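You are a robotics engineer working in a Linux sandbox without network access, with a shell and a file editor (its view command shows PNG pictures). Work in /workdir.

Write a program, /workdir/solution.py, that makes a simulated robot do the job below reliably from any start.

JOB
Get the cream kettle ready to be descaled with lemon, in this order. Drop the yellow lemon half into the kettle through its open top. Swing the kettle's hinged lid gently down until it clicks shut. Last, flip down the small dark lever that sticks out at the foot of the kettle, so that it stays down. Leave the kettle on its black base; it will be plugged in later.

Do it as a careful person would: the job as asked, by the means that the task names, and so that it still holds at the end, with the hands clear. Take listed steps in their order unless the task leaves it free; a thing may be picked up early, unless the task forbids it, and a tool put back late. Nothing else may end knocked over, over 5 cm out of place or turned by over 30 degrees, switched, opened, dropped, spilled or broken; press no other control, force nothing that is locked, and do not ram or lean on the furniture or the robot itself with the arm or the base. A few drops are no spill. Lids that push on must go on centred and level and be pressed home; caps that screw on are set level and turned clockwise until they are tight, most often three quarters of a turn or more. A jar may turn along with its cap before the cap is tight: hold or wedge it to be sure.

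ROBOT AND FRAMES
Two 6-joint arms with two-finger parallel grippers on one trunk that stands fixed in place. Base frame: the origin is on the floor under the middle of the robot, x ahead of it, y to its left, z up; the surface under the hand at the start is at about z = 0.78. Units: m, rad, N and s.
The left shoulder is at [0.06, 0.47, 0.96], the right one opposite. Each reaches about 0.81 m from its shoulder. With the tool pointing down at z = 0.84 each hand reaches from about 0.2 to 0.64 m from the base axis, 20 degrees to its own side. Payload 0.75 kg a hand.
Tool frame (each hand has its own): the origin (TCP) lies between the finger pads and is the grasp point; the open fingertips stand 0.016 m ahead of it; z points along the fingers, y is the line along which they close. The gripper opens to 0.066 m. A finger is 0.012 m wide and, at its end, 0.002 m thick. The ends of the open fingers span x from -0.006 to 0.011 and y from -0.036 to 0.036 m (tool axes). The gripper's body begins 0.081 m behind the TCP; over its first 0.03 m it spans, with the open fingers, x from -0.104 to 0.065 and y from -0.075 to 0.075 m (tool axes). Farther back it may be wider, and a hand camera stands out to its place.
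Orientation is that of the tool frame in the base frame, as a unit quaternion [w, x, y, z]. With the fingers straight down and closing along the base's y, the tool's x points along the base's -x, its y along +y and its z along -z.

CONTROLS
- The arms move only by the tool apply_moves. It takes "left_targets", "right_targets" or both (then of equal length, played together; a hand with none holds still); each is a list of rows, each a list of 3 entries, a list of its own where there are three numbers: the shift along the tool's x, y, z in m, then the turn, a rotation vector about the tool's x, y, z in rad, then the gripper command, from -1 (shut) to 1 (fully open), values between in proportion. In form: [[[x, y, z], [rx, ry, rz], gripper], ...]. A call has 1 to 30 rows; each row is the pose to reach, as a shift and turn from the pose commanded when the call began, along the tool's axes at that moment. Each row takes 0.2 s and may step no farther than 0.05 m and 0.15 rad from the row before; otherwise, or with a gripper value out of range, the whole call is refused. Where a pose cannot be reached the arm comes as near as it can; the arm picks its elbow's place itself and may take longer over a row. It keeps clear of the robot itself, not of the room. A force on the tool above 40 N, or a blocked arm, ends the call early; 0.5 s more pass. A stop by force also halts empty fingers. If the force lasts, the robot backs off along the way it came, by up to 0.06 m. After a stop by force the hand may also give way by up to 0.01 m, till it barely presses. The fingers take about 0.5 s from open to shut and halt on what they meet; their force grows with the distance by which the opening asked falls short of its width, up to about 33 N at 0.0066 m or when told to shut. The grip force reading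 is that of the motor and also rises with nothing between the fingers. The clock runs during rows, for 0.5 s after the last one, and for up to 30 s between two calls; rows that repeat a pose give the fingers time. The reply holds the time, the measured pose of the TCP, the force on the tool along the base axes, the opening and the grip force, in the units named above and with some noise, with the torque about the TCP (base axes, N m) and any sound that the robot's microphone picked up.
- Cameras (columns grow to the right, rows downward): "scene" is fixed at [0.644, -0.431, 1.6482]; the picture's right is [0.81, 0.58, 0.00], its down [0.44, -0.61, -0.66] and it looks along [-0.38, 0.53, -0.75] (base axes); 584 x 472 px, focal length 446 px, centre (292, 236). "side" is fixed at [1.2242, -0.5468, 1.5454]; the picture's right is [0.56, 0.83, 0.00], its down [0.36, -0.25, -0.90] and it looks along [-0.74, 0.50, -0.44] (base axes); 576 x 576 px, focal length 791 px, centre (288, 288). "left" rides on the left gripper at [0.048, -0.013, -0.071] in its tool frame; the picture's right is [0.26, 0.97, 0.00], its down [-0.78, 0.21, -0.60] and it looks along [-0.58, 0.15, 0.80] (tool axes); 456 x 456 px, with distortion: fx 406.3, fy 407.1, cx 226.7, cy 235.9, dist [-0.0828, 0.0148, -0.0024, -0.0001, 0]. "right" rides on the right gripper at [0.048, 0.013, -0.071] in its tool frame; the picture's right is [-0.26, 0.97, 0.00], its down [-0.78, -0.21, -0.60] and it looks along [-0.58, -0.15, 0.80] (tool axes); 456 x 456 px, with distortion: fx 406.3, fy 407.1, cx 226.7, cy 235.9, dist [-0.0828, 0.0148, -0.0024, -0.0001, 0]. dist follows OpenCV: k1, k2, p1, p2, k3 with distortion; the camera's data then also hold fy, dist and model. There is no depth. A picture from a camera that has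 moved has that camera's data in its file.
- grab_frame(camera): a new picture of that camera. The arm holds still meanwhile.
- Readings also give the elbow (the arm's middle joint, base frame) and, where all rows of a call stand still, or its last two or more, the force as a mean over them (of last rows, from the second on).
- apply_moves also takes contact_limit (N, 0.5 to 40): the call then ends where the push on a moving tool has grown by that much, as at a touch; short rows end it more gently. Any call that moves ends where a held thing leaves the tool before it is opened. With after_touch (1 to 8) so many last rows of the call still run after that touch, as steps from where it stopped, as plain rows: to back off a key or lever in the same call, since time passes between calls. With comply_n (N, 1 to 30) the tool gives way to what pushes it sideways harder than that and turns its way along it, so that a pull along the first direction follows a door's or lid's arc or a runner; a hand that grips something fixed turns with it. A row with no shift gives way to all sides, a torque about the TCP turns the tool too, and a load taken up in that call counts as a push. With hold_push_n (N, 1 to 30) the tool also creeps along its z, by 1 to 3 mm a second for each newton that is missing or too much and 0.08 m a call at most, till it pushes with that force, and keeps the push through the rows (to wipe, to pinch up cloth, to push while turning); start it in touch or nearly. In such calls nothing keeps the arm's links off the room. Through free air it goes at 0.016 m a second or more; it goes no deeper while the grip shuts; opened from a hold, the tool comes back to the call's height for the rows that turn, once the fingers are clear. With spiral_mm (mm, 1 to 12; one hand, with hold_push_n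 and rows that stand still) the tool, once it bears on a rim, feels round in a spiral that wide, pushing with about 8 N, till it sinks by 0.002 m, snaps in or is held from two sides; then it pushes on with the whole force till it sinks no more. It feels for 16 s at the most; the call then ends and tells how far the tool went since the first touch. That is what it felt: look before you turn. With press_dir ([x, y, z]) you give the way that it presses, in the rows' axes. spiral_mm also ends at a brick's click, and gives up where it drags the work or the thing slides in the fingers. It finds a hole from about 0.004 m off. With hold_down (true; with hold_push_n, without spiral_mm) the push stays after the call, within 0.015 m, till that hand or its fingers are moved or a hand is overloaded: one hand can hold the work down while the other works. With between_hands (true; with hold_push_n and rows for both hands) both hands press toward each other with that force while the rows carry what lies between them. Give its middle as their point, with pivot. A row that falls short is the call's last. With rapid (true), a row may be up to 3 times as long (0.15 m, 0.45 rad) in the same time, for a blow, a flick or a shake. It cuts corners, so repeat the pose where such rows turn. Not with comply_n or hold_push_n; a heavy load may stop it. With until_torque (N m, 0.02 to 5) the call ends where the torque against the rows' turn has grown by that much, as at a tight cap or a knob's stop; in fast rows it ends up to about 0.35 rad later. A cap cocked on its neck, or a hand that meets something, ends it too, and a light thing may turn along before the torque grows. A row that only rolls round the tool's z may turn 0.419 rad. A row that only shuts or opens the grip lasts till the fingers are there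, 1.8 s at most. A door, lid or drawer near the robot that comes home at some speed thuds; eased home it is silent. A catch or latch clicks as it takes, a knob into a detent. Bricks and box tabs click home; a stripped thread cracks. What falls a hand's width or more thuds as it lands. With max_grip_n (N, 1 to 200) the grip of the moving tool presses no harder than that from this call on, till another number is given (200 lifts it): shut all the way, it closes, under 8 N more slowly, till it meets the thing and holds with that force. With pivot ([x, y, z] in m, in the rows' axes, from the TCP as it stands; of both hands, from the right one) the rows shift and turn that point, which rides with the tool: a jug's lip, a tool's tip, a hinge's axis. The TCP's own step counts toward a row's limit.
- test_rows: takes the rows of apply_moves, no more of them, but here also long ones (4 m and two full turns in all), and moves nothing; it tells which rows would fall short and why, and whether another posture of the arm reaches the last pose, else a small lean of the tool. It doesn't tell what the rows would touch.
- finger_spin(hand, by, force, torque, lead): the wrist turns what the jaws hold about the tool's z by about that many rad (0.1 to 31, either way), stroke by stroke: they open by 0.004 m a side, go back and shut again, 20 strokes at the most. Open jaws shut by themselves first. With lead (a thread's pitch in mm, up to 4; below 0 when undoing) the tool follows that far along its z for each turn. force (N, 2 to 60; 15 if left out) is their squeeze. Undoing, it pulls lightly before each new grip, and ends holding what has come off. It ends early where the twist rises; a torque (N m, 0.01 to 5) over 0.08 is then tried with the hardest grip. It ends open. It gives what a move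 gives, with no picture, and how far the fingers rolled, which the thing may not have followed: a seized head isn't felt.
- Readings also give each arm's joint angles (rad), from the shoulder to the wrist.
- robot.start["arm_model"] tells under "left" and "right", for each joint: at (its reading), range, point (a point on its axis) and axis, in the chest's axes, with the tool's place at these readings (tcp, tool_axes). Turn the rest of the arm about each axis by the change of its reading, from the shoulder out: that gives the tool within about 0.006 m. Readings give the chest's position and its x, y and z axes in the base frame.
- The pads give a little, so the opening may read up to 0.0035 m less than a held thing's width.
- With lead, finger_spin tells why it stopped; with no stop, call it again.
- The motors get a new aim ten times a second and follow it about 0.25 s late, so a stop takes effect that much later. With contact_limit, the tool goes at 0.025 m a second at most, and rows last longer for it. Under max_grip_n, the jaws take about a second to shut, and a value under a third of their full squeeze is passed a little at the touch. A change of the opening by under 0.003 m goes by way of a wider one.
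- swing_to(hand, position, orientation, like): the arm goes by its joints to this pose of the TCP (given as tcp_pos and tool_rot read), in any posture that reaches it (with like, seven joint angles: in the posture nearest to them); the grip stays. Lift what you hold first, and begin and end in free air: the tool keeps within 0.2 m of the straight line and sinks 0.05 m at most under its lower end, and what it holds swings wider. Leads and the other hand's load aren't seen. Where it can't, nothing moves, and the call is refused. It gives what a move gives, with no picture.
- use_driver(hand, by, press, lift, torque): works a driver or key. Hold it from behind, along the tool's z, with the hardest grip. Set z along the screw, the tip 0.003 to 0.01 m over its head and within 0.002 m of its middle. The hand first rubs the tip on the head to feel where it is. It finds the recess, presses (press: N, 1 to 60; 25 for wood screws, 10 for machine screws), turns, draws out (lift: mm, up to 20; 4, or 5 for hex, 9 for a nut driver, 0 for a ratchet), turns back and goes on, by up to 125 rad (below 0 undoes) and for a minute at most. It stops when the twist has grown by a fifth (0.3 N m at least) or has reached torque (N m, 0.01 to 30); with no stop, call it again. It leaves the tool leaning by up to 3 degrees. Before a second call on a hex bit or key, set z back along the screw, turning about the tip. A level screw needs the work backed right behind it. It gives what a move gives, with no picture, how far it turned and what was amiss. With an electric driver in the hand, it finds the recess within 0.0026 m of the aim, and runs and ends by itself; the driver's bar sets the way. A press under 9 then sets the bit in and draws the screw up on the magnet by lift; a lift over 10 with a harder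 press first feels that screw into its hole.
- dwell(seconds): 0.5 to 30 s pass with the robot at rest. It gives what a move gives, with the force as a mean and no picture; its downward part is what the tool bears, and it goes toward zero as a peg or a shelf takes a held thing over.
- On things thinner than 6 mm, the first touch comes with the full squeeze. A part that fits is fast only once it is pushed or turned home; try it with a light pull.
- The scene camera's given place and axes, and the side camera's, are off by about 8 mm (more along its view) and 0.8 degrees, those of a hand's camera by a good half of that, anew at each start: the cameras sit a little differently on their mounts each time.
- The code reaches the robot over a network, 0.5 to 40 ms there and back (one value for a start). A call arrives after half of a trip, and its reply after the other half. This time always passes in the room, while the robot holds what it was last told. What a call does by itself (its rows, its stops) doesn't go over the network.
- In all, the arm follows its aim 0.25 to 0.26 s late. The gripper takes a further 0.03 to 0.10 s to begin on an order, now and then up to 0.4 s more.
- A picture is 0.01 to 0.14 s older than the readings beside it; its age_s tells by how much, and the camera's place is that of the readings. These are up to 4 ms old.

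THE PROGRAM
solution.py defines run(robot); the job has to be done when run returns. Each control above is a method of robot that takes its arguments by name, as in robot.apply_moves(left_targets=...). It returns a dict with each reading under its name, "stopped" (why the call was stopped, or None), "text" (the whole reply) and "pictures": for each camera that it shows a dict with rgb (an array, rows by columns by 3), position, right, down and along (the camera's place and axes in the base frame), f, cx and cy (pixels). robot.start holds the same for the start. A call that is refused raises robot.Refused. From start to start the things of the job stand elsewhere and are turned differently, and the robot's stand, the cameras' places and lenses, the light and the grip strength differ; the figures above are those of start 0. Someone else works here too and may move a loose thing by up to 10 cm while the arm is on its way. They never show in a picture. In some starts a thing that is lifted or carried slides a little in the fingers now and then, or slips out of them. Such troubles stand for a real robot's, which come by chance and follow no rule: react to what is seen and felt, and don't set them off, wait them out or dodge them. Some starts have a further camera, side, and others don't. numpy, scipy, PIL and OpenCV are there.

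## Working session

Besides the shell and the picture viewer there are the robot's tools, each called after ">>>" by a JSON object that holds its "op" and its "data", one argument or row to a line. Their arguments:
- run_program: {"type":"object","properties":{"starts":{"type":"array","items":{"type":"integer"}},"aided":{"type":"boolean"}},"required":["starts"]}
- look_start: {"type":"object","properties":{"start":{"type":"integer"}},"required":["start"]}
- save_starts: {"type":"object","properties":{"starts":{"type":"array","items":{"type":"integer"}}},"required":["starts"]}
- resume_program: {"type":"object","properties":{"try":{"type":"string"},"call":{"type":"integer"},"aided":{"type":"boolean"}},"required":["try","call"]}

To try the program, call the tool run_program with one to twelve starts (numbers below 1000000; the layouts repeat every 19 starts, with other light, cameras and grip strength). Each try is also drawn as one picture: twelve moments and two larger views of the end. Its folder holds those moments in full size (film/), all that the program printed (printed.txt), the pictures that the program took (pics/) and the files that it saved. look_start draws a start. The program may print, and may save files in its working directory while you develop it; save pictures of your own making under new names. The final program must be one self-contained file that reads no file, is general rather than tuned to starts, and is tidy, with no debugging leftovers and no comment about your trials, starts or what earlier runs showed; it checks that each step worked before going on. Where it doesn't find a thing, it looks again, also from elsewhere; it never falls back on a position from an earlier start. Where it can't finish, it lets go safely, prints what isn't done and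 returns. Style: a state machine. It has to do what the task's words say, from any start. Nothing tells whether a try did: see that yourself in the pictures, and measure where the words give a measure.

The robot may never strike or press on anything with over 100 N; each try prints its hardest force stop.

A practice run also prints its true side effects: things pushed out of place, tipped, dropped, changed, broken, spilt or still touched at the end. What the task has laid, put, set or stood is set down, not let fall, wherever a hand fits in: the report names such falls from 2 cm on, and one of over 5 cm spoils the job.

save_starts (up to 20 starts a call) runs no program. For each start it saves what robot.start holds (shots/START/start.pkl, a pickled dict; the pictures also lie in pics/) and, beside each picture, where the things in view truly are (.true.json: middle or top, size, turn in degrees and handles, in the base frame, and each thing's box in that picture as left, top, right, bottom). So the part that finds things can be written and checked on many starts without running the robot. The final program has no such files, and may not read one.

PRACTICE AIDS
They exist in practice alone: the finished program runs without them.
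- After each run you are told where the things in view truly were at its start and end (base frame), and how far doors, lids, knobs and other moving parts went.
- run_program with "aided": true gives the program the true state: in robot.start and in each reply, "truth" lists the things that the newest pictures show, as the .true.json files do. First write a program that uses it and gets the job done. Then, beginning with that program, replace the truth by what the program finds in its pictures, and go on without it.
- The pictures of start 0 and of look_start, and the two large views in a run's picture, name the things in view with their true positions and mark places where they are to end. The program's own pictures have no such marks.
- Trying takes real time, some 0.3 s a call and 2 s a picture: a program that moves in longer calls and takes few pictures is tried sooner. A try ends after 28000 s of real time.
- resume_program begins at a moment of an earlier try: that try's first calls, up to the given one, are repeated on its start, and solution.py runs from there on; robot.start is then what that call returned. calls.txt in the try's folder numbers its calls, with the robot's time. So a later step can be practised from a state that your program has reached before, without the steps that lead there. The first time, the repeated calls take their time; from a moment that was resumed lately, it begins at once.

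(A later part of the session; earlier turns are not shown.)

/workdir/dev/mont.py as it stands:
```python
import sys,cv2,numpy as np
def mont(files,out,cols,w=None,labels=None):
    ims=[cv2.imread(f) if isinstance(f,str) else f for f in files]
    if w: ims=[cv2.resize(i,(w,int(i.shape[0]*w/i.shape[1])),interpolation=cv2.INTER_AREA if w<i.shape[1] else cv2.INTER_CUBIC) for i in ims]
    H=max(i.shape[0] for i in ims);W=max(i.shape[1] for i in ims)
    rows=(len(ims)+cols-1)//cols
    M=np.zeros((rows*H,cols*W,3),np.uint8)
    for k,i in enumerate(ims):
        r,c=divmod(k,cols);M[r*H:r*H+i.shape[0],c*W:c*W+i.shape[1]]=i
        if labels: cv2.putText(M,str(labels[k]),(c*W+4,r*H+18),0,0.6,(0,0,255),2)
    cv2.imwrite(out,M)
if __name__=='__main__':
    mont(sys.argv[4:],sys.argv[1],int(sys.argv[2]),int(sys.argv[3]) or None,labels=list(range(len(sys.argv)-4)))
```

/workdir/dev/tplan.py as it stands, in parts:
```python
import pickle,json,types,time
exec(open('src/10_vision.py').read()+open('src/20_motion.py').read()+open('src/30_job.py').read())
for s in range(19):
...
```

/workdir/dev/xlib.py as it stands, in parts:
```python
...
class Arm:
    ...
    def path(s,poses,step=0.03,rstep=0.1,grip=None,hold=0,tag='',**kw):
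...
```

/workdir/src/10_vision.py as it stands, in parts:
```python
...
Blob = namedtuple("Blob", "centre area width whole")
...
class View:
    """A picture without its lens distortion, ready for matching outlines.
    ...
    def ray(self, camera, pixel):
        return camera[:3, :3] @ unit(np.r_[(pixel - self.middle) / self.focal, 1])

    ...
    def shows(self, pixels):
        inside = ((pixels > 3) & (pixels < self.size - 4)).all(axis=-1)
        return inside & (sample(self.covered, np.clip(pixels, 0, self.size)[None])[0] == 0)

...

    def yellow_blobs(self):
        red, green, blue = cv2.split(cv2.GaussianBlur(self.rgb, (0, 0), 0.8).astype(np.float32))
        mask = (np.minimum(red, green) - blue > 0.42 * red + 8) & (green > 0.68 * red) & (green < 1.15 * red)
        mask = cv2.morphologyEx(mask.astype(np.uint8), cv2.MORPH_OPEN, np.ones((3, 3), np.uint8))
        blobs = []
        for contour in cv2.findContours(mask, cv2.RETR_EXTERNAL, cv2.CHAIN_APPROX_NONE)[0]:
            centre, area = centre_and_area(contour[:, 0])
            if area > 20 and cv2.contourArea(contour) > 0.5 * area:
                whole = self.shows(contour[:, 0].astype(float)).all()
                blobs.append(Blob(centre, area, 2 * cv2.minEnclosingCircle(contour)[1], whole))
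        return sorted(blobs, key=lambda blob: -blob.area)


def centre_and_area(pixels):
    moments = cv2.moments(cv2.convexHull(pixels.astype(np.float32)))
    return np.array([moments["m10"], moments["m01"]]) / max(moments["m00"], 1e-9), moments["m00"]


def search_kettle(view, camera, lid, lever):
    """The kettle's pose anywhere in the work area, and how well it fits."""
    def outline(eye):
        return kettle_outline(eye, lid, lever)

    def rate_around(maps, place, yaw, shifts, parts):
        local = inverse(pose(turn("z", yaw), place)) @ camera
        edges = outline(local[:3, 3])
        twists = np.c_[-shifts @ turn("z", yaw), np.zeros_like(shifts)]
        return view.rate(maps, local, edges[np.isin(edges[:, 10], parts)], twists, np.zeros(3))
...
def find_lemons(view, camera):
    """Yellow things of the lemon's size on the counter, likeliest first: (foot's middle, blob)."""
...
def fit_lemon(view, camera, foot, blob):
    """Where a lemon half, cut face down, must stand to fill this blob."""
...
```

>>> {"op": "run_program", "data": {
  "starts": [4,5,8,9,15,18],
  "aided": true
}}

```text
start 4: the program ran to its end; ended at 158 s after 92 calls; force stops 0; side effects: none; picture: runs/010_start4/film.png
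truly, at the start (base frame, m): lemon half middle [0.501, 0.202, 0.797], turned -87.0 degrees; kettle middle [0.52, -0.082, 0.894], turned -90.0 degrees; kettle lid middle [0.521, -0.103, 1.052], turned to 81.8 degrees (shut 0.0, open 82.0); kettle switch middle [0.423, -0.106, 0.818], turned to 0.0 degrees (shut 0.0, open 14.0)
truly, at the end (base frame, m): lemon half middle [0.539, -0.093, 0.827], turned -91.0 degrees; kettle middle [0.519, -0.08, 0.894], turned -91.0 degrees; kettle lid middle [0.52, -0.052, 0.995], turned to -0.0 degrees (shut 0.0, open 82.0); kettle switch middle [0.423, -0.103, 0.809], turned to 14.0 degrees (shut 0.0, open 14.0); kettle base plug middle [0.488, -0.38, 0.801], turned -90.0 degrees; kettle base cord middle [0.501, -0.251, 0.788]
truly, parts that move: kettle lid turns from 0 (shut) to 82 (open) degrees: 81.8 at the start, -0 to 82 on the way, -0 at the end; kettle switch turns from 0 (shut) to 14 (open) degrees: 0 at the start, 0 to 14 on the way, 14 at the end; right table drawer slides from 0 (shut) to 320 (open) mm: 0 at the start, 0 to 0 on the way, 0 at the end
maxF 30.4 [LEMON] [LID] [LEVER]

start 5: the program ran to its end; ended at 110 s after 74 calls; force stops 0; side effects: none; picture: runs/010_start5/film.png
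truly, at the start (base frame, m): lemon half middle [0.494, 0.145, 0.797], turned -164.0 degrees; kettle middle [0.52, -0.032, 0.894], turned -90.0 degrees; kettle lid middle [0.521, -0.053, 1.052], turned to 81.8 degrees (shut 0.0, open 82.0); kettle switch middle [0.423, -0.056, 0.818], turned to 0.0 degrees (shut 0.0, open 14.0)
truly, at the end (base frame, m): lemon half middle [0.494, 0.145, 0.797], turned -164.0 degrees; kettle middle [0.52, -0.032, 0.894], turned -90.0 degrees; kettle lid middle [0.521, -0.053, 1.052], turned to 81.8 degrees (shut 0.0, open 82.0); kettle switch middle [0.423, -0.056, 0.818], turned to 0.0 degrees (shut 0.0, open 14.0); kettle base plug middle [0.488, -0.33, 0.801], turned -90.0 degrees
truly, parts that move: kettle lid turns from 0 (shut) to 82 (open) degrees: 81.8 at the start, 81.8 to 81.8 on the way, 81.8 at the end; kettle switch turns from 0 (shut) to 14 (open) degrees: 0 at the start, 0 to 0 on the way, 0 at the end; right table drawer slides from 0 (shut) to 320 (open) mm: 0 at the start, 0 to 0 on the way, 0 at the end
Not done: the lemon is not in the kettle.
Not done: the lid is not shut.
Not done: the lever is not down.
maxF 20.8 find_kettle find_lemon reach_lemon grasp_lemon find_lemon reach_lemon find_lemon reach_lemon find_lemon reach_lemon find_lemon reach_lemon find_lemon reach_lemon find_lemon reach_lemon find_lemon reach_lemon grasp_lemon find_lemon reach_lemon find_lemon reach_lemon finish

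start 8: the program ran to its end; ended at 154 s after 92 calls; force stops 0; side effects: none; picture: runs/010_start8/film.png
truly, at the start (base frame, m): lemon half middle [0.437, 0.156, 0.797], turned 130.0 degrees; kettle middle [0.52, -0.131, 0.894], turned -90.0 degrees; kettle lid middle [0.521, -0.153, 1.052], turned to 81.8 degrees (shut 0.0, open 82.0); kettle switch middle [0.423, -0.156, 0.818], turned to 0.0 degrees (shut 0.0, open 14.0); ribbed glass middle [0.45, 0.77, 1.388], turned -90.0 degrees; ribbed glass middle [0.55, 0.77, 1.388], turned -90.0 degrees
truly, at the end (base frame, m): lemon half middle [0.554, -0.131, 0.827], turned 130.0 degrees; kettle middle [0.521, -0.129, 0.894], turned -93.0 degrees; kettle lid middle [0.523, -0.101, 0.995], turned to -0.0 degrees (shut 0.0, open 82.0); kettle switch middle [0.425, -0.148, 0.809], turned to 14.0 degrees (shut 0.0, open 14.0); kettle base plug middle [0.488, -0.43, 0.801], turned -90.0 degrees; kettle base cord middle [0.501, -0.301, 0.789]; ribbed glass middle [0.45, 0.77, 1.388], turned -90.0 degrees
truly, parts that move: kettle lid turns from 0 (shut) to 82 (open) degrees: 81.8 at the start, -0 to 81.8 on the way, -0 at the end; kettle switch turns from 0 (shut) to 14 (open) degrees: 0 at the start, 0 to 14 on the way, 14 at the end
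maxF 27.3 [LEMON] [LID] [LEVER]

start 9: the program ran to its end; ended at 113 s after 77 calls; force stops 0; side effects: none; picture: runs/010_start9/film.png
truly, at the start (base frame, m): lemon half middle [0.451, 0.089, 0.797], turned 53.0 degrees; kettle middle [0.47, -0.081, 0.894], turned -90.0 degrees; kettle lid middle [0.471, -0.103, 1.052], turned to 81.8 degrees (shut 0.0, open 82.0); kettle switch middle [0.373, -0.106, 0.818], turned to 0.0 degrees (shut 0.0, open 14.0); kettle base cord middle [0.451, -0.251, 0.789]; kettle base plug middle [0.438, -0.38, 0.801], turned -90.0 degrees
truly, at the end (base frame, m): lemon half middle [0.451, 0.089, 0.797], turned 53.0 degrees; kettle middle [0.47, -0.081, 0.894], turned -90.0 degrees; kettle lid middle [0.471, -0.103, 1.052], turned to 81.8 degrees (shut 0.0, open 82.0); kettle switch middle [0.373, -0.106, 0.818], turned to 0.0 degrees (shut 0.0, open 14.0); kettle base plug middle [0.438, -0.38, 0.801], turned -90.0 degrees; kettle base cord middle [0.451, -0.251, 0.789]
truly, parts that move: kettle lid turns from 0 (shut) to 82 (open) degrees: 81.8 at the start, 81.8 to 81.8 on the way, 81.8 at the end; kettle switch turns from 0 (shut) to 14 (open) degrees: 0 at the start, 0 to 0 on the way, 0 at the end; right table drawer slides from 0 (shut) to 320 (open) mm: 0 at the start, 0 to 0 on the way, 0 at the end
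Not done: the lemon is not in the kettle.
Not done: the lid is not shut.
Not done: the lever is not down.
maxF 20.5 find_kettle find_lemon reach_lemon grasp_lemon find_lemon reach_lemon find_lemon reach_lemon find_lemon reach_lemon find_lemon reach_lemon find_lemon reach_lemon find_lemon reach_lemon find_lemon reach_lemon grasp_lemon find_lemon reach_lemon find_lemon reach_lemon grasp_lemon finish

start 15: the program ran to its end; ended at 157 s after 97 calls; force stops 0; side effects: none; picture: runs/010_start15/film.png
truly, at the start (base frame, m): lemon half middle [0.357, 0.13, 0.797], turned -33.0 degrees; kettle middle [0.42, -0.132, 0.894], turned -90.0 degrees; kettle lid middle [0.421, -0.153, 1.052], turned to 81.8 degrees (shut 0.0, open 82.0); kettle switch middle [0.323, -0.156, 0.818], turned to 0.0 degrees (shut 0.0, open 14.0); kettle base cord middle [0.401, -0.301, 0.789]; kettle base middle [0.42, -0.1, 0.791], turned -90.0 degrees; kettle base plug middle [0.388, -0.43, 0.801], turned -90.0 degrees; honey jar middle [0.57, 0.77, 1.378], turned 0.0 degrees
truly, at the end (base frame, m): lemon half middle [0.433, -0.132, 0.827], turned -22.0 degrees; kettle middle [0.417, -0.128, 0.894], turned -90.0 degrees; kettle lid middle [0.417, -0.1, 0.995], turned to -0.0 degrees (shut 0.0, open 82.0); kettle switch middle [0.321, -0.151, 0.809], turned to 14.0 degrees (shut 0.0, open 14.0); kettle base plug middle [0.388, -0.43, 0.801], turned -90.0 degrees; kettle base cord middle [0.401, -0.301, 0.789]
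truly, parts that move: kettle lid turns from 0 (shut) to 82 (open) degrees: 81.8 at the start, -0 to 81.9 on the way, -0 at the end; kettle switch turns from 0 (shut) to 14 (open) degrees: 0 at the start, 0 to 14 on the way, 14 at the end
maxF 27.9 [LEMON] [LID] [LEVER]

start 18: the program ran to its end; ended at 155 s after 91 calls; force stops 0; side effects: none; picture: runs/010_start18/film.png
truly, at the start (base frame, m): lemon half middle [0.353, 0.095, 0.797], turned -163.0 degrees; kettle middle [0.42, -0.081, 0.894], turned -90.0 degrees; kettle lid middle [0.421, -0.103, 1.052], turned to 81.8 degrees (shut 0.0, open 82.0); kettle switch middle [0.323, -0.106, 0.818], turned to 0.0 degrees (shut 0.0, open 14.0); kettle base cord middle [0.401, -0.251, 0.789]; kettle base plug middle [0.388, -0.38, 0.801], turned -90.0 degrees; kettle base middle [0.42, -0.05, 0.791], turned -90.0 degrees
truly, at the end (base frame, m): lemon half middle [0.428, -0.052, 0.827], turned -162.0 degrees; kettle middle [0.421, -0.077, 0.894], turned -87.0 degrees; kettle lid middle [0.42, -0.049, 0.995], turned to -0.0 degrees (shut 0.0, open 82.0); kettle switch middle [0.327, -0.106, 0.809], turned to 14.0 degrees (shut 0.0, open 14.0); kettle base plug middle [0.388, -0.38, 0.801], turned -90.0 degrees; kettle base cord middle [0.401, -0.251, 0.789]; black grape middle [0.56, 0.491, 0.791], turned 67.0 degrees; black grape middle [0.565, 0.464, 0.79], turned -174.0 degrees
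truly, parts that move: kettle lid turns from 0 (shut) to 82 (open) degrees: 81.8 at the start, -0 to 82 on the way, -0 at the end; kettle switch turns from 0 (shut) to 14 (open) degrees: 0 at the start, 0 to 14 on the way, 14 at the end
maxF 25.1 [LEMON] [LID] [LEVER]
```

```bash
cd /workdir && for s in 5 9; do sed -n '/reach_lemon/,$p' runs/010_start$s/log.txt | sed 's/kettle=.*//' | cut -c1-150 | sed -n 6,17p; done; python dev/mont.py viz/m.png 4 400 $(ls runs/010_start5/pics/*left.png | sed -n 4,7p) $(ls runs/010_start9/pics/*left.png | sed -n 4,7p)
```

```text
  9 ['left'] half=[0.494, 0.145, 0.797]/0 
 10 t=21.7 l n=9 p=[0.39   0.1272 1.1414] miss=[1.4 1.1 1.4] lead=[0. 0. 0.] ang=[ -46.   62. -150.] w=0.0658 gf=0.2 F=[-0.8, 1.3, 5.6] 
 11 ['left'] half=[0.494, 0.145, 0.797]/0 
    fit01 q=0.58 shift=[ 5.9  2.2 -2.6] turn=[-0.2  0.  -0.1]
    fit02 q=0.61 shift=[-1.1  7.8 -3.4] turn=[-0.  -0.6 -0.3]
 12 t=28.0 l n=10 p=[0.5081 0.1329 0.9147] miss=[-1.6 -0.6 -2.2] lead=[0. 0. 0.] ang=[ -57.   20. -180.] w=0.0658 gf=0.2 F=[-16.5, 10.5, -1.5] 
 13 ['left'] half=[0.494, 0.145, 0.797]/0 
    lemon ray [0.4902 0.1401 0.78  ] fit [0.4888 0.1409 0.7851] area 7066
== grasp_lemon
 14 t=29.8 l n=6 p=[0.4876 0.1467 0.8392] miss=[2.3 0.4 2.2] lead=[0. 0. 0.] ang=[ -57.   20. -180.] w=0.0658 gf=0.1 F=[4.1, -1.5, 6.5] 
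 15 ['left'] half=[0.494, 0.145, 0.797]/0 
 16 t=31.6 l n=6 p=[0.4721 0.165  0.8966] miss=[ -2.2   1.9 -20.4] lead=[0. 0. 0.] ang=[ -57.   20. -180.] w=0.0658 gf=0.1 F=[0.9, -1.3, -8.9] 
  9 ['left'] half=[0.451, 0.089, 0.797]/0 
 10 t=22.2 l n=9 p=[0.3612 0.0913 1.1405] miss=[0.1 1.4 0.5] lead=[0. 0. 0.] ang=[ -52.   62. -150.] w=0.066 gf=0.1 F=[-2.1, 3.2, 3.2] 
 11 ['left'] half=[0.451, 0.089, 0.797]/0 
    fit01 q=0.66 shift=[-3.9 -8.6  4.5] turn=[ 0.1 -0.1  0.1]
    fit02 q=0.64 shift=[11.7  3.3  7.2] turn=[2.8 2.5 1.8]
 12 t=28.9 l n=11 p=[0.4572 0.0972 0.9135] miss=[-2.1  0.6 -3.3] lead=[0. 0. 0.] ang=[ -63.   20. -180.] w=0.066 gf=0.1 F=[-14.3, 12.5, -1.6] 
 13 ['left'] half=[0.451, 0.089, 0.797]/0 
    lemon ray [0.4509 0.0973 0.78  ] fit [0.4485 0.0982 0.7789] area 7778
== grasp_lemon
 14 t=30.7 l n=6 p=[0.4483 0.1056 0.8391] miss=[2.8 1.5 2.2] lead=[0. 0. 0.] ang=[ -63.   20. -180.] w=0.066 gf=0.0 F=[3.9, -1.7, 5.5] 
 15 ['left'] half=[0.451, 0.089, 0.797]/0 
 16 t=32.4 l n=6 p=[0.4346 0.1212 0.899 ] miss=[ -1.9  -0.7 -17.9] lead=[0. 0. 0.] ang=[ -63.   20. -180.] w=0.066 gf=0.1 F=[10.0, -10.6, -5.3] 
```

View /workdir/viz/m.png

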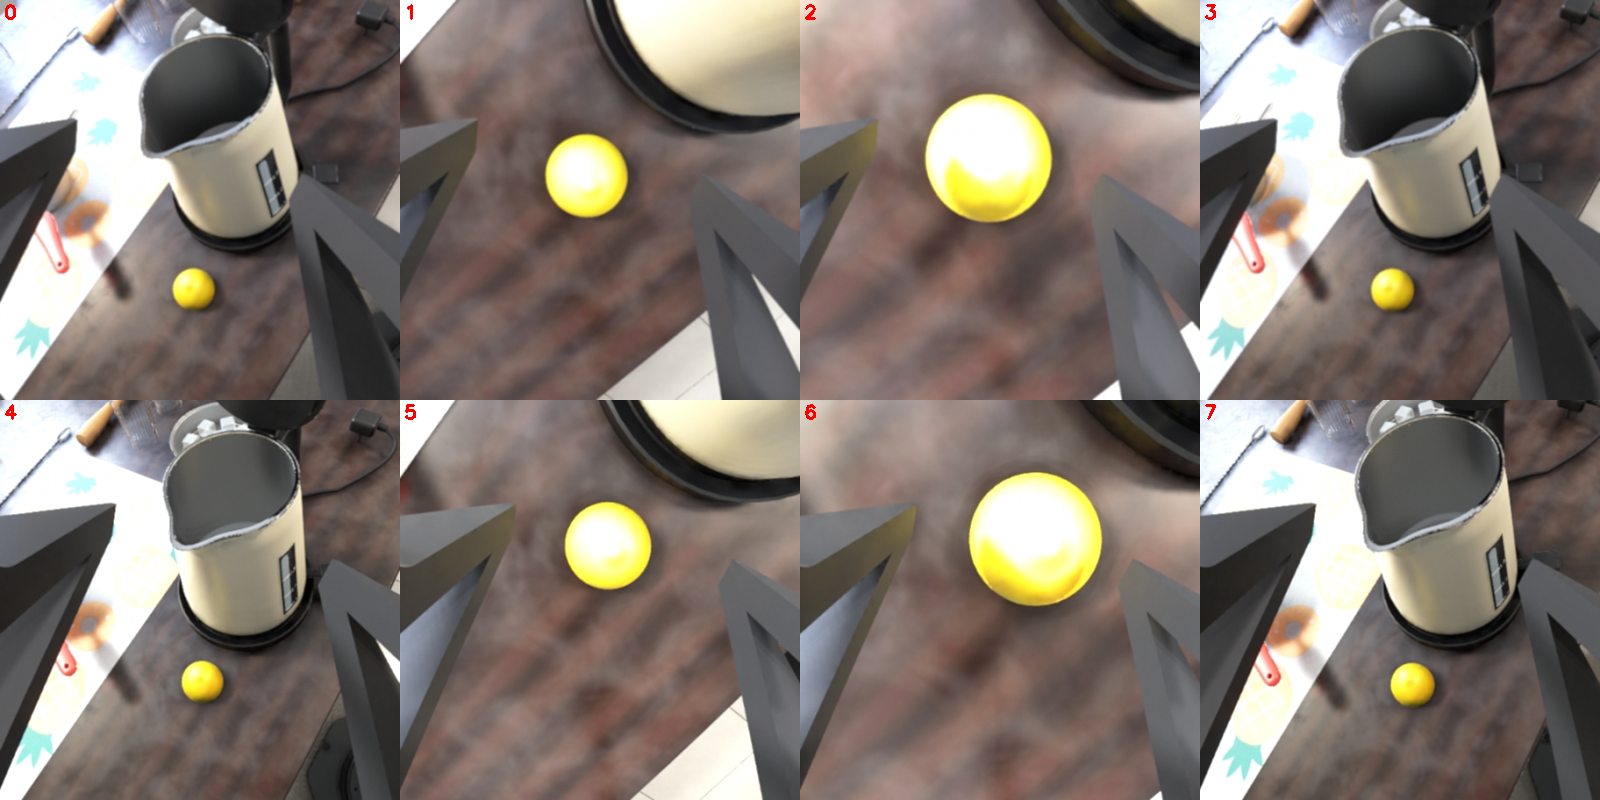

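```bash
cd /workdir && python - <<'E'
s=open('src/10_vision.py').read()
a=s.index("    def yellow_blobs(self):");b=s.index("def centre_and_area")
s=s[:a]+'''    def yellow_blobs(self):
        """The yellow patches, each with the glare on it unless that runs on into its surroundings."""
        red, green, blue = cv2.split(cv2.GaussianBlur(self.rgb, (0, 0), 0.8).astype(np.float32))
        yellow = (np.minimum(red, green) - blue > 0.42 * red + 8) & (green > 0.68 * red) & (green < 1.15 * red)
        glare = np.minimum(red, green) > 215
        wholes = contours(yellow | glare)
        blobs = set()
        for contour in contours(yellow):
            width = 2 * cv2.minEnclosingCircle(contour)[1]
            for whole in wholes:
                if (cv2.pointPolygonTest(whole, contour[0].tolist(), False) >= 0
                        and cv2.minEnclosingCircle(whole)[1] < 0.75 * width):
                    contour, width = whole, 2 * cv2.minEnclosingCircle(whole)[1]
                    break
            centre, area = centre_and_area(contour)
            if area > max(20, 0.25 * width ** 2):
                blobs.add(Blob(tuple(centre), area, width, self.shows(contour).all()))
        return sorted(blobs, key=lambda blob: -blob.area)


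def contours(mask):
    mask = cv2.morphologyEx(mask.astype(np.uint8), cv2.MORPH_OPEN, np.ones((3, 3), np.uint8))
    return [contour[:, 0].astype(np.float32)
            for contour in cv2.findContours(mask, cv2.RETR_EXTERNAL, cv2.CHAIN_APPROX_NONE)[0]]


'''+s[b:]
s=s.replace("np.r_[(pixel - self.middle) / self.focal, 1]","np.r_[(np.array(pixel) - self.middle) / self.focal, 1]")
open('src/10_vision.py','w').write(s)
E
cat > dev/tl.py <<'E'
import sys,glob,json,pickle
exec(open('src/10_vision.py').read())
sys.path.insert(0,'dev')
from mont import mont
def load(f):
    p=json.load(open(f[:-4]+'.json'));p['rgb']=cv2.imread(f)[...,::-1];return p
if __name__=='__main__':
  for r in sys.argv[1:]:
    o=[]
    for f in sorted(glob.glob(r+'/pics/*left.png')):
        p=load(f)
        if p['position'][2]>1.03: continue
        v=View(p);L=find_lemons(v,v.camera)
        o.append(f"{len(L)}:"+(str((fit_lemon(v,v.camera,*L[0])*1000).round().astype(int)) if L else ''))
    print(r,*o[:8])
E
export OMP_NUM_THREADS=1; python dev/tl.py runs/010_*; python - <<'E'
import pickle,json
exec(open('src/10_vision.py').read())
bad=0
for s in [*range(19),*range(100,140)]:
    d=pickle.load(open(f'shots/{s}/start.pkl','rb'));t={x['name']:x for c in('scene','side') for x in json.load(open(f'shots/{s}/pics/000_{c}.true.json'))['things']}
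    for c in('scene','side'):
        v=View(d['pictures'][c]);le=[round(np.linalg.norm(f[:2]-t['lemon half']['centre'][:2])*1000) for f,b in find_lemons(v,v.camera)]
        if len(le)!=1 or le[0]>35: print(s,c,le)
E
for s in 4 8 15 18; do echo start $s; grep -E "fit[0-9]|likeliest|share|lemon ray|search" runs/010_start$s/log.txt | cut -c1-170; done
```

```text
runs/010_start15 1:[365 143 786] 1:[363 138 784]
runs/010_start18 1:[354 104 786] 1:[355 103 784]
runs/010_start4 1:[497 195 790] 1:[500 198 787]
runs/010_start5 1:[497 146 784] 1:[494 147 779] 1:[497 146 782] 1:[497 146 782] 1:[497 146 782] 1:[497 146 782] 1:[497 146 782] 1:[497 146 782]
runs/010_start8 1:[444 152 786] 1:[439 150 783]
runs/010_start9 1:[451  86 777] 1:[445  80 773] 1:[451  86 777] 1:[451  86 777] 1:[451  86 777] 1:[451  86 777] 1:[451  86 777] 1:[451  86 777]
112 side [38]
124 scene []
start 4
    search [ 0.517 -0.062] 0.57
    search [ 0.524 -0.05 ] 0.71
    fit01 q=0.49 shift=[ 2.5 -2.5 -3.4] turn=[-0.   0.1  0. ]
    fit02 q=0.67 shift=[-6.3 -2.  -1.2] turn=[-2.5 -1.6 -2.3]
    fit03 q=0.47 shift=[ 2.3 -2.5 -2.8] turn=[-0.   0.1  0.1]
    lemon ray [0.5051 0.1921 0.78  ] fit [0.5043 0.1924 0.7886] area 7882
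    fit05 q=0.59 shift=[ 0.4 -3.1  1.6] turn=[ 0.1  0.  -0. ]
    lemon ray [0.509  0.1942 0.78  ] fit [0.5076 0.1948 0.7846] area 17874
    fit07 q=0.55 shift=[-1.9  7.  -4.3] turn=[ 0.3 -0.1 -0.2]
    yellow share 0.052
    fit08 q=0.76 shift=[-5.8  2.6  3.9] turn=[ 0.2  0.1 -0. ]
    fit09 q=0.61 shift=[2.4 0.4 1.3] turn=[-3.5  1.7  4.1]
    likeliest (82.0, 0.0) 0.47 [0.25, 0.28, 0.31, 0.35, 0.34, 0.3, 0.26, 0.21, 0.17, 0.16, 0.16, 0.15, 0.17, 0.21, 0.16, 0.1, 0.1, 0.09, 0.07, 0.07]
    fit10 q=0.62 shift=[ 3.1  5.5 -5.8] turn=[-1.4  1.6 -3.3]
    fit11 q=0.68 shift=[-0.7 -2.6 -0.9] turn=[-0.3 -0.3  0.2]
    fit12 q=0.65 shift=[-1.4  0.1  0.1] turn=[-0.1 -0.2 -0. ]
    fit13 q=0.60 shift=[-4.  -5.8  5.9] turn=[ 1.7 -1.3  3.6]
    likeliest (1, 0.0) 0.5 [0.5, 0.5, 0.43, 0.38, 0.35, 0.3, 0.28, 0.25, 0.22, 0.18, 0.17, 0.18, 0.18, 0.19, 0.16, 0.16, 0.15, 0.15, 0.13, 0.16]
    fit14 q=0.66 shift=[ 5.8 11.8  1.8] turn=[1.4 1.3 2. ]
    likeliest (0.0, 1) 0.6 [0.53, 0.45, 0.5, 0.6, 0.53, 0.41, 0.36, 0.32, 0.29, 0.27, 0.26, 0.27, 0.25, 0.21, 0.19, 0.19, 0.18, 0.21, 0.2, 0.17]
    fit15 q=0.64 shift=[ 0.1  1.7 -1.4] turn=[ 0.5  0.6 -0.1]
    fit16 q=0.67 shift=[ 0.1 -1.1  2.4] turn=[0.2 0.1 0.1]
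    likeliest (0.0, 10) 0.56 [0.25, 0.27, 0.29, 0.24, 0.23, 0.21, 0.3, 0.42, 0.38, 0.39, 0.41, 0.5, 0.56, 0.47, 0.41, 0.47, 0.52, 0.53, 0.48, 0.43]
start 8
    search [ 0.514 -0.105] 0.62
    search [ 0.522 -0.101] 0.65
    fit01 q=0.54 shift=[-1.2 -0.1 -2. ] turn=[-0.1 -0.1  0. ]
    fit02 q=0.66 shift=[ 5.1 -5.3 -6.2] turn=[2.5 0.5 0.1]
    lemon ray [0.4437 0.1565 0.78  ] fit [0.4421 0.1578 0.7807] area 7276
    lemon ray [0.4426 0.1558 0.78  ] fit [0.4404 0.1567 0.7778] area 16834
    fit05 q=0.47 shift=[-2.9  0.9  3.6] turn=[-0.4 -0.3 -0.3]
    yellow share 0.05
    fit06 q=0.81 shift=[-6.2 -6.7  5.2] turn=[-0.2 -0.1  0.4]
    fit07 q=0.59 shift=[ 1.1  4.7 -1.5] turn=[ 0.7 -1.4 -3.8]
    likeliest (82.0, 0.0) 0.44 [0.18, 0.22, 0.24, 0.24, 0.23, 0.23, 0.24, 0.22, 0.21, 0.21, 0.21, 0.2, 0.19, 0.14, 0.1, 0.07, 0.13, 0.14, 0.12, 0.11]
    fit08 q=0.62 shift=[-1.1  3.2  5.3] turn=[ 1.3  0.4 -0.8]
    fit09 q=0.65 shift=[-2.3 -3.3 -1. ] turn=[0.3 0.4 0. ]
    fit10 q=0.70 shift=[-1.2 -0.8  0.3] turn=[0.1 0.  0. ]
    fit11 q=0.57 shift=[-4.2 -3.6 -2.3] turn=[-1.3 -0.6  3.1]
    likeliest (1, 0.0) 0.42 [0.42, 0.42, 0.36, 0.33, 0.33, 0.32, 0.32, 0.31, 0.28, 0.24, 0.2, 0.19, 0.17, 0.17, 0.2, 0.16, 0.14, 0.18, 0.14, 0.13]
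    fit12 q=0.62 shift=[-9.6  4.2 -3.8] turn=[ 1.1 -0.7  0.5]
    likeliest (0.0, 1) 0.48 [0.41, 0.37, 0.45, 0.48, 0.39, 0.35, 0.31, 0.27, 0.26, 0.27, 0.24, 0.21, 0.18, 0.14, 0.15, 0.16, 0.15, 0.16, 0.18, 0.16]
    fit13 q=0.61 shift=[0.6 1.4 0.1] turn=[ 0.   0.1 -0.3]
    fit14 q=0.62 shift=[-0.6 -1.1  0.9] turn=[0.2 0.1 0.2]
    likeliest (0.0, 10) 0.56 [0.24, 0.27, 0.25, 0.22, 0.22, 0.24, 0.33, 0.42, 0.37, 0.42, 0.41, 0.48, 0.56, 0.47, 0.39, 0.42, 0.52, 0.55, 0.5, 0.45]
start 15
    search [ 0.416 -0.098] 0.69
    search [ 0.422 -0.097] 0.68
    fit01 q=0.54 shift=[1.2 8.6 4.3] turn=[-0.1  0.  -0.1]
    fit02 q=0.66 shift=[5.1 1.3 4.8] turn=[2.1 3.3 1.5]
    lemon ray [0.3528 0.134  0.78  ] fit [0.352  0.1347 0.7875] area 8480
    lemon ray [0.3541 0.1341 0.78  ] fit [0.3529 0.135  0.785 ] area 20188
    fit05 q=0.55 shift=[-2.  -1.4 -0.1] turn=[-0.1 -0.6  0.8]
    yellow share 0.064
    fit06 q=0.85 shift=[ 3.1 -1.7 -0.4] turn=[0. 0. 0.]
    fit07 q=0.63 shift=[-5.  -5.4 -4.5] turn=[0.  3.4 0.9]
    likeliest (82.0, 0.0) 0.49 [0.19, 0.25, 0.28, 0.3, 0.29, 0.27, 0.25, 0.22, 0.16, 0.14, 0.13, 0.11, 0.1, 0.09, 0.08, 0.07, 0.07, 0.11, 0.1, 0.1]
    fit08 q=0.66 shift=[17.4 11.3 -2.1] turn=[ 1.  -0.8  1.6]
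    fit09 q=0.67 shift=[-3.  -1.8 -2.2] turn=[-0.3  0.4  0. ]
    fit10 q=0.66 shift=[-0.8  0.1  0.7] turn=[-0.   0.   0.1]
    fit11 q=0.59 shift=[-14.7 -15.7   6. ] turn=[ 0.2  0.8 -1.3]
    likeliest (1, 0.0) 0.44 [0.41, 0.44, 0.36, 0.29, 0.26, 0.23, 0.23, 0.22, 0.24, 0.23, 0.2, 0.17, 0.15, 0.15, 0.16, 0.13, 0.13, 0.12, 0.15, 0.15]
    fit12 q=0.66 shift=[ 4.2 -4.5  7.3] turn=[-3.7 -2.1  0.6]
    likeliest (0.0, 1) 0.58 [0.5, 0.5, 0.56, 0.58, 0.47, 0.42, 0.39, 0.33, 0.34, 0.33, 0.27, 0.23, 0.25, 0.25, 0.21, 0.22, 0.22, 0.2, 0.25, 0.25]
    fit13 q=0.61 shift=[1.9 1.6 0.1] turn=[0.3 0.2 0.4]
    fit14 q=0.67 shift=[-2.2 -1.4 -0.1] turn=[ 0.1  0.4 -0.3]
    likeliest (0.0, 10) 0.57 [0.15, 0.2, 0.27, 0.33, 0.29, 0.27, 0.33, 0.44, 0.39, 0.46, 0.41, 0.53, 0.57, 0.45, 0.4, 0.48, 0.54, 0.5, 0.46, 0.45]
start 18
    search [ 0.44  -0.045] 0.68
    search [ 0.421 -0.067] 0.6
    fit01 q=0.48 shift=[0.5 1.5 1.2] turn=[-0.3  0.   0.4]
    fit02 q=0.69 shift=[-13.7  -6.5   2.8] turn=[2.7 3.8 2.3]
    fit03 q=0.57 shift=[-0.6  0.9  3.9] turn=[-0.3 -0.   0.2]
    lemon ray [0.3548 0.0808 0.78  ] fit [0.3536 0.0817 0.7838] area 8290
    lemon ray [0.3596 0.0837 0.78  ] fit [0.3582 0.085  0.7821] area 19445
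    fit06 q=0.49 shift=[ 4.2 -3.5  2.3] turn=[-0.  -0.5  3.6]
    yellow share 0.078
    fit07 q=0.86 shift=[ 4.1  0.7 -1.1] turn=[0.  0.2 0.1]
    fit08 q=0.60 shift=[-13.1 -13.8  -2.1] turn=[1.2 0.8 0.4]
    likeliest (82.0, 0.0) 0.48 [0.17, 0.23, 0.27, 0.29, 0.27, 0.23, 0.2, 0.19, 0.15, 0.14, 0.13, 0.12, 0.12, 0.09, 0.1, 0.11, 0.09, 0.07, 0.08, 0.09]
    fit09 q=0.65 shift=[11.8  1.8  3.4] turn=[-0.2 -0.5  0.3]
    fit10 q=0.66 shift=[-2.6 -0.9 -1.3] turn=[0.1 0.3 0.2]
    fit11 q=0.68 shift=[-0.8 -0.2  0.1] turn=[0.1 0.1 0.1]
    fit12 q=0.59 shift=[-3.1  3.3  0.7] turn=[ 0.8  0.6 -3.3]
    likeliest (1, 0.0) 0.41 [0.39, 0.41, 0.34, 0.28, 0.26, 0.26, 0.25, 0.25, 0.23, 0.2, 0.15, 0.13, 0.12, 0.14, 0.13, 0.15, 0.18, 0.2, 0.17, 0.15]
    fit13 q=0.63 shift=[-1.2 -7.7  1.7] turn=[-2.2 -1.  -1.3]
    likeliest (0.0, 0) 0.57 [0.45, 0.48, 0.57, 0.56, 0.4, 0.36, 0.34, 0.32, 0.25, 0.23, 0.2, 0.18, 0.17, 0.17, 0.17, 0.17, 0.2, 0.21, 0.19, 0.22]
    fit14 q=0.59 shift=[ 0.1 -0.7  1.3] turn=[ 0.   0.3 -0.1]
    fit15 q=0.64 shift=[ 0.4  0.8 -0.6] turn=[0.2 0.2 0. ]
    likeliest (0.0, 14) 0.59 [0.13, 0.18, 0.29, 0.31, 0.31, 0.29, 0.36, 0.44, 0.36, 0.41, 0.41, 0.51, 0.56, 0.46, 0.42, 0.53, 0.59, 0.54, 0.53, 0.48]
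```

```bash
cd /workdir && for s in 4 8 15 18; do echo start $s; sed -n '/grasp_lemon/,/check_lemon/p' runs/010_start$s/log.txt | sed 's/kettle=.*//; s/F=.*\] //' | grep -v "fit0\|==" | cut -c1-140 | tail -n +6 | awk 'NR<=7 || /left/'; done;  sed -n '/grasp_knob/,/check_lid/p' runs/010_start18/log.txt | sed 's/half=[^ ]* [^ ]* [^ ]*//; s/ang=\[[^]]*\]//' | cut -c1-150 | tail -n 32
```

```text
start 4
 18 t=38.8 l n=4 p=[0.5026 0.2016 0.8095] miss=[ 0.4 -0.1  0.6] lead=[-0.4  3.6 -6. ] ang=[ -52.   20. -180.] w=0.0659 gf=0.1 
 19 t=40.1 l n=4 p=[0.5022 0.2018 0.7981] miss=[-0.   0.1  0.2] lead=[-0.7  3.7 -6.5] ang=[ -52.   20. -180.] w=0.0659 gf=0.1 
 20 t=41.1 l n=2 p=[0.5001 0.2015 0.7978] miss=[-2.1 -0.2 -0.1] lead=[0. 0. 0.] ang=[ -52.   20. -180.] w=0.0659 gf=0.1 
 21 t=43.4 l n=3 p=[0.5    0.2006 0.7987] miss=[-2.2 -1.1  0.8] lead=[0. 0. 0.] ang=[ -52.   20. -180.] w=0.046 gf=12.1 
 22 t=44.8 l n=4 p=[0.4962 0.2024 0.8294] miss=[ -6.    0.7 -18.5] lead=[0. 0. 0.] ang=[ -52.   20. -180.] w=0.046 gf=11.8 
 23 t=48.6 l n=16 p=[0.4498 0.0781 1.0474] miss=[  1.1   1.5 -19.1] lead=[0. 0. 0.] ang=[ -60.   58. -180.] w=0.0448 gf=11.5 
 24 t=49.5 l n=2 p=[0.4505 0.0776 1.0569] miss=[ 1.8  1.  -9.6] lead=[-0.4 -0.6  7.7] ang=[ -60.   58. -180.] w=0.0448 gf=11.6 
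 27 ['left'] half=[0.509, -0.042, 1.028]/40 
start 8
 18 t=33.8 l n=4 p=[0.436  0.1641 0.8081] miss=[-0.  -0.2 -0.7] lead=[-2.2 -1.3 -2.8] ang=[ -60.   20. -180.] w=0.0662 gf=0.1 
 19 t=35.1 l n=4 p=[0.4359 0.1637 0.7975] miss=[-0.1 -0.6 -0.3] lead=[-2.2 -1.2 -2.3] ang=[ -60.   20. -180.] w=0.0662 gf=0.1 
 20 t=36.1 l n=2 p=[0.4367 0.1657 0.7971] miss=[ 0.7  1.4 -0.7] lead=[0. 0. 0.] ang=[ -60.   20. -180.] w=0.0662 gf=0.1 
 21 t=38.4 l n=3 p=[0.4366 0.1658 0.797 ] miss=[ 0.6  1.5 -0.8] lead=[0. 0. 0.] ang=[ -60.   20. -180.] w=0.0449 gf=12.7 
 22 t=39.8 l n=4 p=[0.4316 0.1697 0.8286] miss=[ -4.4   5.4 -19.2] lead=[0. 0. 0.] ang=[ -60.   20. -180.] w=0.0449 gf=13.1 
 23 t=43.5 l n=16 p=[0.4527 0.0326 1.0411] miss=[  1.   -0.5 -23.2] lead=[0. 0. 0.] ang=[ -63.   66. -180.] w=0.0449 gf=12.9 
 24 t=44.5 l n=2 p=[0.454  0.0321 1.0457] miss=[  2.3  -1.  -18.6] lead=[-0.4  0.2  9.3] ang=[ -63.   66. -180.] w=0.0449 gf=12.9 
 27 ['left'] half=[0.52, -0.091, 1.033]/46 
start 15
 18 t=34.6 l n=4 p=[0.3499 0.1432 0.8094] miss=[0.3 0.1 0.5] lead=[-3.8 -1.2 -2.3] ang=[ -67.   20. -180.] w=0.0658 gf=0.1 
 19 t=35.9 l n=4 p=[0.3505 0.1423 0.8003] miss=[ 0.9 -0.8  2.4] lead=[-4.  -1.3 -2.7] ang=[ -67.   20. -180.] w=0.0658 gf=0.0 
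 20 t=36.8 l n=2 p=[0.3505 0.1423 0.8002] miss=[ 0.9 -0.8  2.3] lead=[-4.8 -0.5 -4.9] ang=[ -67.   20. -180.] w=0.0657 gf=0.1 
 21 t=37.7 l n=2 p=[0.3505 0.1423 0.8003] miss=[ 0.9 -0.8  2.4] lead=[-5.6  0.3 -7. ] ang=[ -67.   20. -180.] w=0.0658 gf=0.0 
 22 t=38.7 l n=2 p=[0.3504 0.1424 0.8003] miss=[ 0.8 -0.7  2.4] lead=[-6.4  1.  -9.1] ang=[ -67.   20. -180.] w=0.0657 gf=0.0 
 23 t=39.6 l n=2 p=[0.3504 0.1424 0.8003] miss=[ 0.8 -0.7  2.4] lead=[ -7.2   1.7 -11.3] ang=[ -67.   20. -180.] w=0.0658 gf=0.1 
 24 t=40.5 l n=2 p=[0.3502 0.1426 0.8003] miss=[ 0.6 -0.5  2.4] lead=[0. 0. 0.] ang=[ -67.   20. -180.] w=0.0658 gf=0.1 
 31 ['left'] half=[0.418, -0.089, 1.033]/29 
start 18
 18 t=35.4 l n=4 p=[0.3558 0.0929 0.8093] miss=[ 0.4 -0.4  0.5] lead=[-2.2 -0.4 -2. ] ang=[ -72.   20. -180.] w=0.066 gf=0.1 
 19 t=36.8 l n=4 p=[0.3562 0.0928 0.7997] miss=[ 0.8 -0.5  1.9] lead=[-2.5 -0.1 -2.3] ang=[ -72.   20. -180.] w=0.0659 gf=0.1 
 20 t=37.7 l n=2 p=[0.3562 0.0928 0.7996] miss=[ 0.8 -0.5  1.8] lead=[0. 0. 0.] ang=[ -72.   20. -180.] w=0.066 gf=0.1 
 21 t=39.7 l n=3 p=[0.3569 0.0934 0.7993] miss=[1.5 0.1 1.5] lead=[0. 0. 0.] ang=[ -72.   20. -180.] w=0.0481 gf=11.5 
 22 t=41.0 l n=4 p=[0.3513 0.1009 0.8287] miss=[ -4.1   7.6 -19.1] lead=[0. 0. 0.] ang=[ -72.   20. -180.] w=0.0481 gf=11.7 
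 23 t=44.4 l n=14 p=[0.3738 0.0814 1.0499] miss=[  0.3   0.2 -20.6] lead=[0. 0. 0.] ang=[ -67.   42. -180.] w=0.0481 gf=11.4 
 24 t=45.4 l n=2 p=[0.3741 0.0811 1.0581] miss=[  0.6  -0.1 -12.4] lead=[-0.1 -0.1  8.3] ang=[ -67.   42. -180.] w=0.0481 gf=11.6 
 27 ['left'] half=[0.42, -0.033, 1.034]/23 
 44 t=81.7 r n=3 p=[ 0.4319 -0.1547  1.0966] miss=[0.1 0.  3.9] lead=[-0.1  2.7 -0.6]  w=0.046 gf=0.1 F=[1.0, -1.3, 5.1] 
 45 t=82.9 r n=3 p=[ 0.4314 -0.1476  1.0899] miss=[-0.3  0.3  2. ] lead=[-0.1  2.7 -3.3]  w=0.046 gf=0.1 F=[0.9, -0.9, 5.9] 
 46 ['right']  kettle=[0.42, -0.081, 0.894]/0 lid=[0.42, -0.124, 1.072]/81.8 switch=[0.323, -0.106, 0.818]/0.0
    fit11 q=0.68 shift=[-0.8 -0.2  0.1] turn=[0.1 0.1 0.1]
 47 t=85.8 r n=3 p=[ 0.4317 -0.1412  1.0834] miss=[ 0.   0.5 -0.2] lead=[ 0.7  2.5 -5.5]  w=0.046 gf=0.1 F=[0.1, -1.7, 4.5] 
 48 t=87.0 r n=3 p=[ 0.4317 -0.136   1.0779] miss=[ 0.1 -0.4 -1.4] lead=[ 0.7  2.1 -5.4]  w=0.046 gf=0.1 F=[-2.9, -2.2, 2.8] 
 49 t=87.9 r n=2 p=[ 0.4312 -0.136   1.0779] miss=[-0.4 -0.4 -1.4] lead=[0. 0. 0.]  w=0.046 gf=0.0 F=[-6.5, -1.5, -1.8] 
 50 t=90.7 r n=3 p=[ 0.4319 -0.1369  1.078 ] miss=[ 0.3 -1.3 -1.3] lead=[0. 0. 0.]  w=0.0232 gf=6.0 F=[-5.3, -1.5, 0.0] 
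== swing_lid
 51 t=91.8 r n=3 p=[ 0.4321 -0.1309  1.0787] miss=[ 0.6 -3.4 -1.4] lead=[-0.2  0.9  0.9]  w=0.0232 gf=6.5 F=[-10.7, -9.1, -2.4] 
 52 t=93.0 r n=3 p=[ 0.4318 -0.1206  1.079 ] miss=[ 0.4 -1.3 -1.1] lead=[-0.6  3.3  1.9]  w=0.0232 gf=6.1 F=[-10.1, -9.2, -2.8] 
 53 t=94.1 r n=3 p=[ 0.4319 -0.1121  1.0781] miss=[ 0.6 -0.9 -1.1] lead=[-0.9  4.2  2.6]  w=0.0232 gf=6.6 F=[-11.4, -10.2, -3.1] 
 54 t=95.2 r n=3 p=[ 0.4319 -0.1042  1.0765] miss=[ 0.7 -1.  -1. ] lead=[-1.3  4.8  3.4]  w=0.0232 gf=6.4 F=[-10.5, -10.7, -5.2] 
 55 t=96.4 r n=3 p=[ 0.4318 -0.0966  1.0738] miss=[ 0.7 -1.1 -1.2] lead=[-1.8  5.5  4.1]  w=0.0232 gf=6.0 F=[-11.2, -10.3, -0.5] 
 56 t=97.5 r n=3 p=[ 0.4316 -0.0885  1.0708] miss=[ 0.6 -0.4 -0.9] lead=[-2.3  6.3  5. ]  w=0.0232 gf=6.3 F=[-10.8, -13.3, -1.0] 
 57 t=98.7 r n=3 p=[ 0.4317 -0.0815  1.0668] miss=[ 0.7 -0.5 -0.8] lead=[-2.7  6.6  5.6]  w=0.0232 gf=6.1 F=[-10.2, -13.5, 0.0] 
 58 t=99.8 r n=3 p=[ 0.4315 -0.0744  1.0629] miss=[0.6 0.  0.1] lead=[-3.2  6.9  6.2]  w=0.0232 gf=6.6 F=[-10.3, -13.8, -0.6] 
 59 t=101.0 r n=3 p=[ 0.4318 -0.0683  1.0568] miss=[ 1.   0.1 -0.5] lead=[-3.6  6.9  6.1]  w=0.0232 gf=7.0 F=[-8.9, -14.0, 0.7] 
 60 t=102.2 r n=3 p=[ 0.4316 -0.0629  1.0524] miss=[0.9 0.  1.1] lead=[-4.3  6.9  6.5]  w=0.0232 gf=6.6 F=[-5.3, -9.7, 0.2] 
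 61 t=103.3 r n=3 p=[ 0.4316 -0.058   1.0473] miss=[0.9 0.1 2.6] lead=[-4.9  6.9  5.7]  w=0.0232 gf=6.1 F=[-1.9, -7.3, 0.9] 
 62 t=104.5 r n=3 p=[ 0.4322 -0.0542  1.0414] miss=[ 1.6 -0.1  3.8] lead=[-5.6  6.8  3.9]  w=0.0232 gf=6.1 F=[4.1, -3.9, 3.7] 
 63 t=105.4 r n=2 p=[ 0.4325 -0.0535  1.0368] miss=[ 1.9 -0.6  1.6] lead=[-6.7  6.9  1.2]  w=0.0232 gf=6.4 F=[5.0, -2.9, 4.2] 
 64 t=106.3 r n=2 p=[ 0.4316 -0.052   1.0346] miss=[ 1.  -0.2  1.9] lead=[-8.   7.3  0.1]  w=0.0232 gf=6.1 F=[5.7, -2.1, 4.9] 
 65 t=107.3 r n=2 p=[ 0.4307 -0.0503  1.0321] miss=[0.1 0.4 1.9] lead=[-8.7  7.5 -1.3]  w=0.0232 gf=6.4 F=[5.0, -2.1, 5.2] 
 66 t=108.3 r n=2 p=[ 0.4301 -0.0491  1.0296] miss=[-0.5  0.7  2. ] lead=[-8.7  7.2 -2.6]  w=0.0232 gf=6.5 F=[6.6, -0.8, 4.8] 
 67 t=109.2 r n=2 p=[ 0.4289 -0.0475  1.0258] miss=[-1.7  1.5  0.8] lead=[-8.4  6.7 -4. ]  w=0.0232 gf=6.1 F=[6.2, 0.2, 5.4] 
 68 t=110.2 r n=2 p=[ 0.4297 -0.0462  1.0243] miss=[-0.9  2.   1.9] lead=[-7.2  5.7 -4.6]  w=0.0232 gf=6.6 F=[5.3, 0.0, 6.1]  heard: click
 69 t=111.1 r n=2 p=[ 0.4298 -0.048   1.0247] miss=[-0.8  0.2  2.3] lead=[0. 0. 0.]  w=0.0232 gf=5.9 F=[-10.7, -6.2, -1.5] 
 70 t=113.3 r n=3 p=[ 0.4297 -0.0482  1.0245] miss=[-0.9  0.   2.1] lead=[0. 0. 0.]  w=0.0466 gf=0.0 F=[-6.6, -3.9, -2.2] 
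 71 t=114.8 r n=5 p=[ 0.434  -0.0876  1.056 ] miss=[  2.9   1.6 -16.4] lead=[0. 0. 0.]  w=0.0466 gf=0.0 F=[0.1, 0.6, -6.9] 
 72 t=116.4 r n=3 p=[ 0.434 -0.088  1.058] miss=[  2.9   1.2 -14.4] lead=[0. 0. 0.]  w=0.0657 gf=0.1 F=[8.3, 3.8, -3.1] 
== check_lid
```

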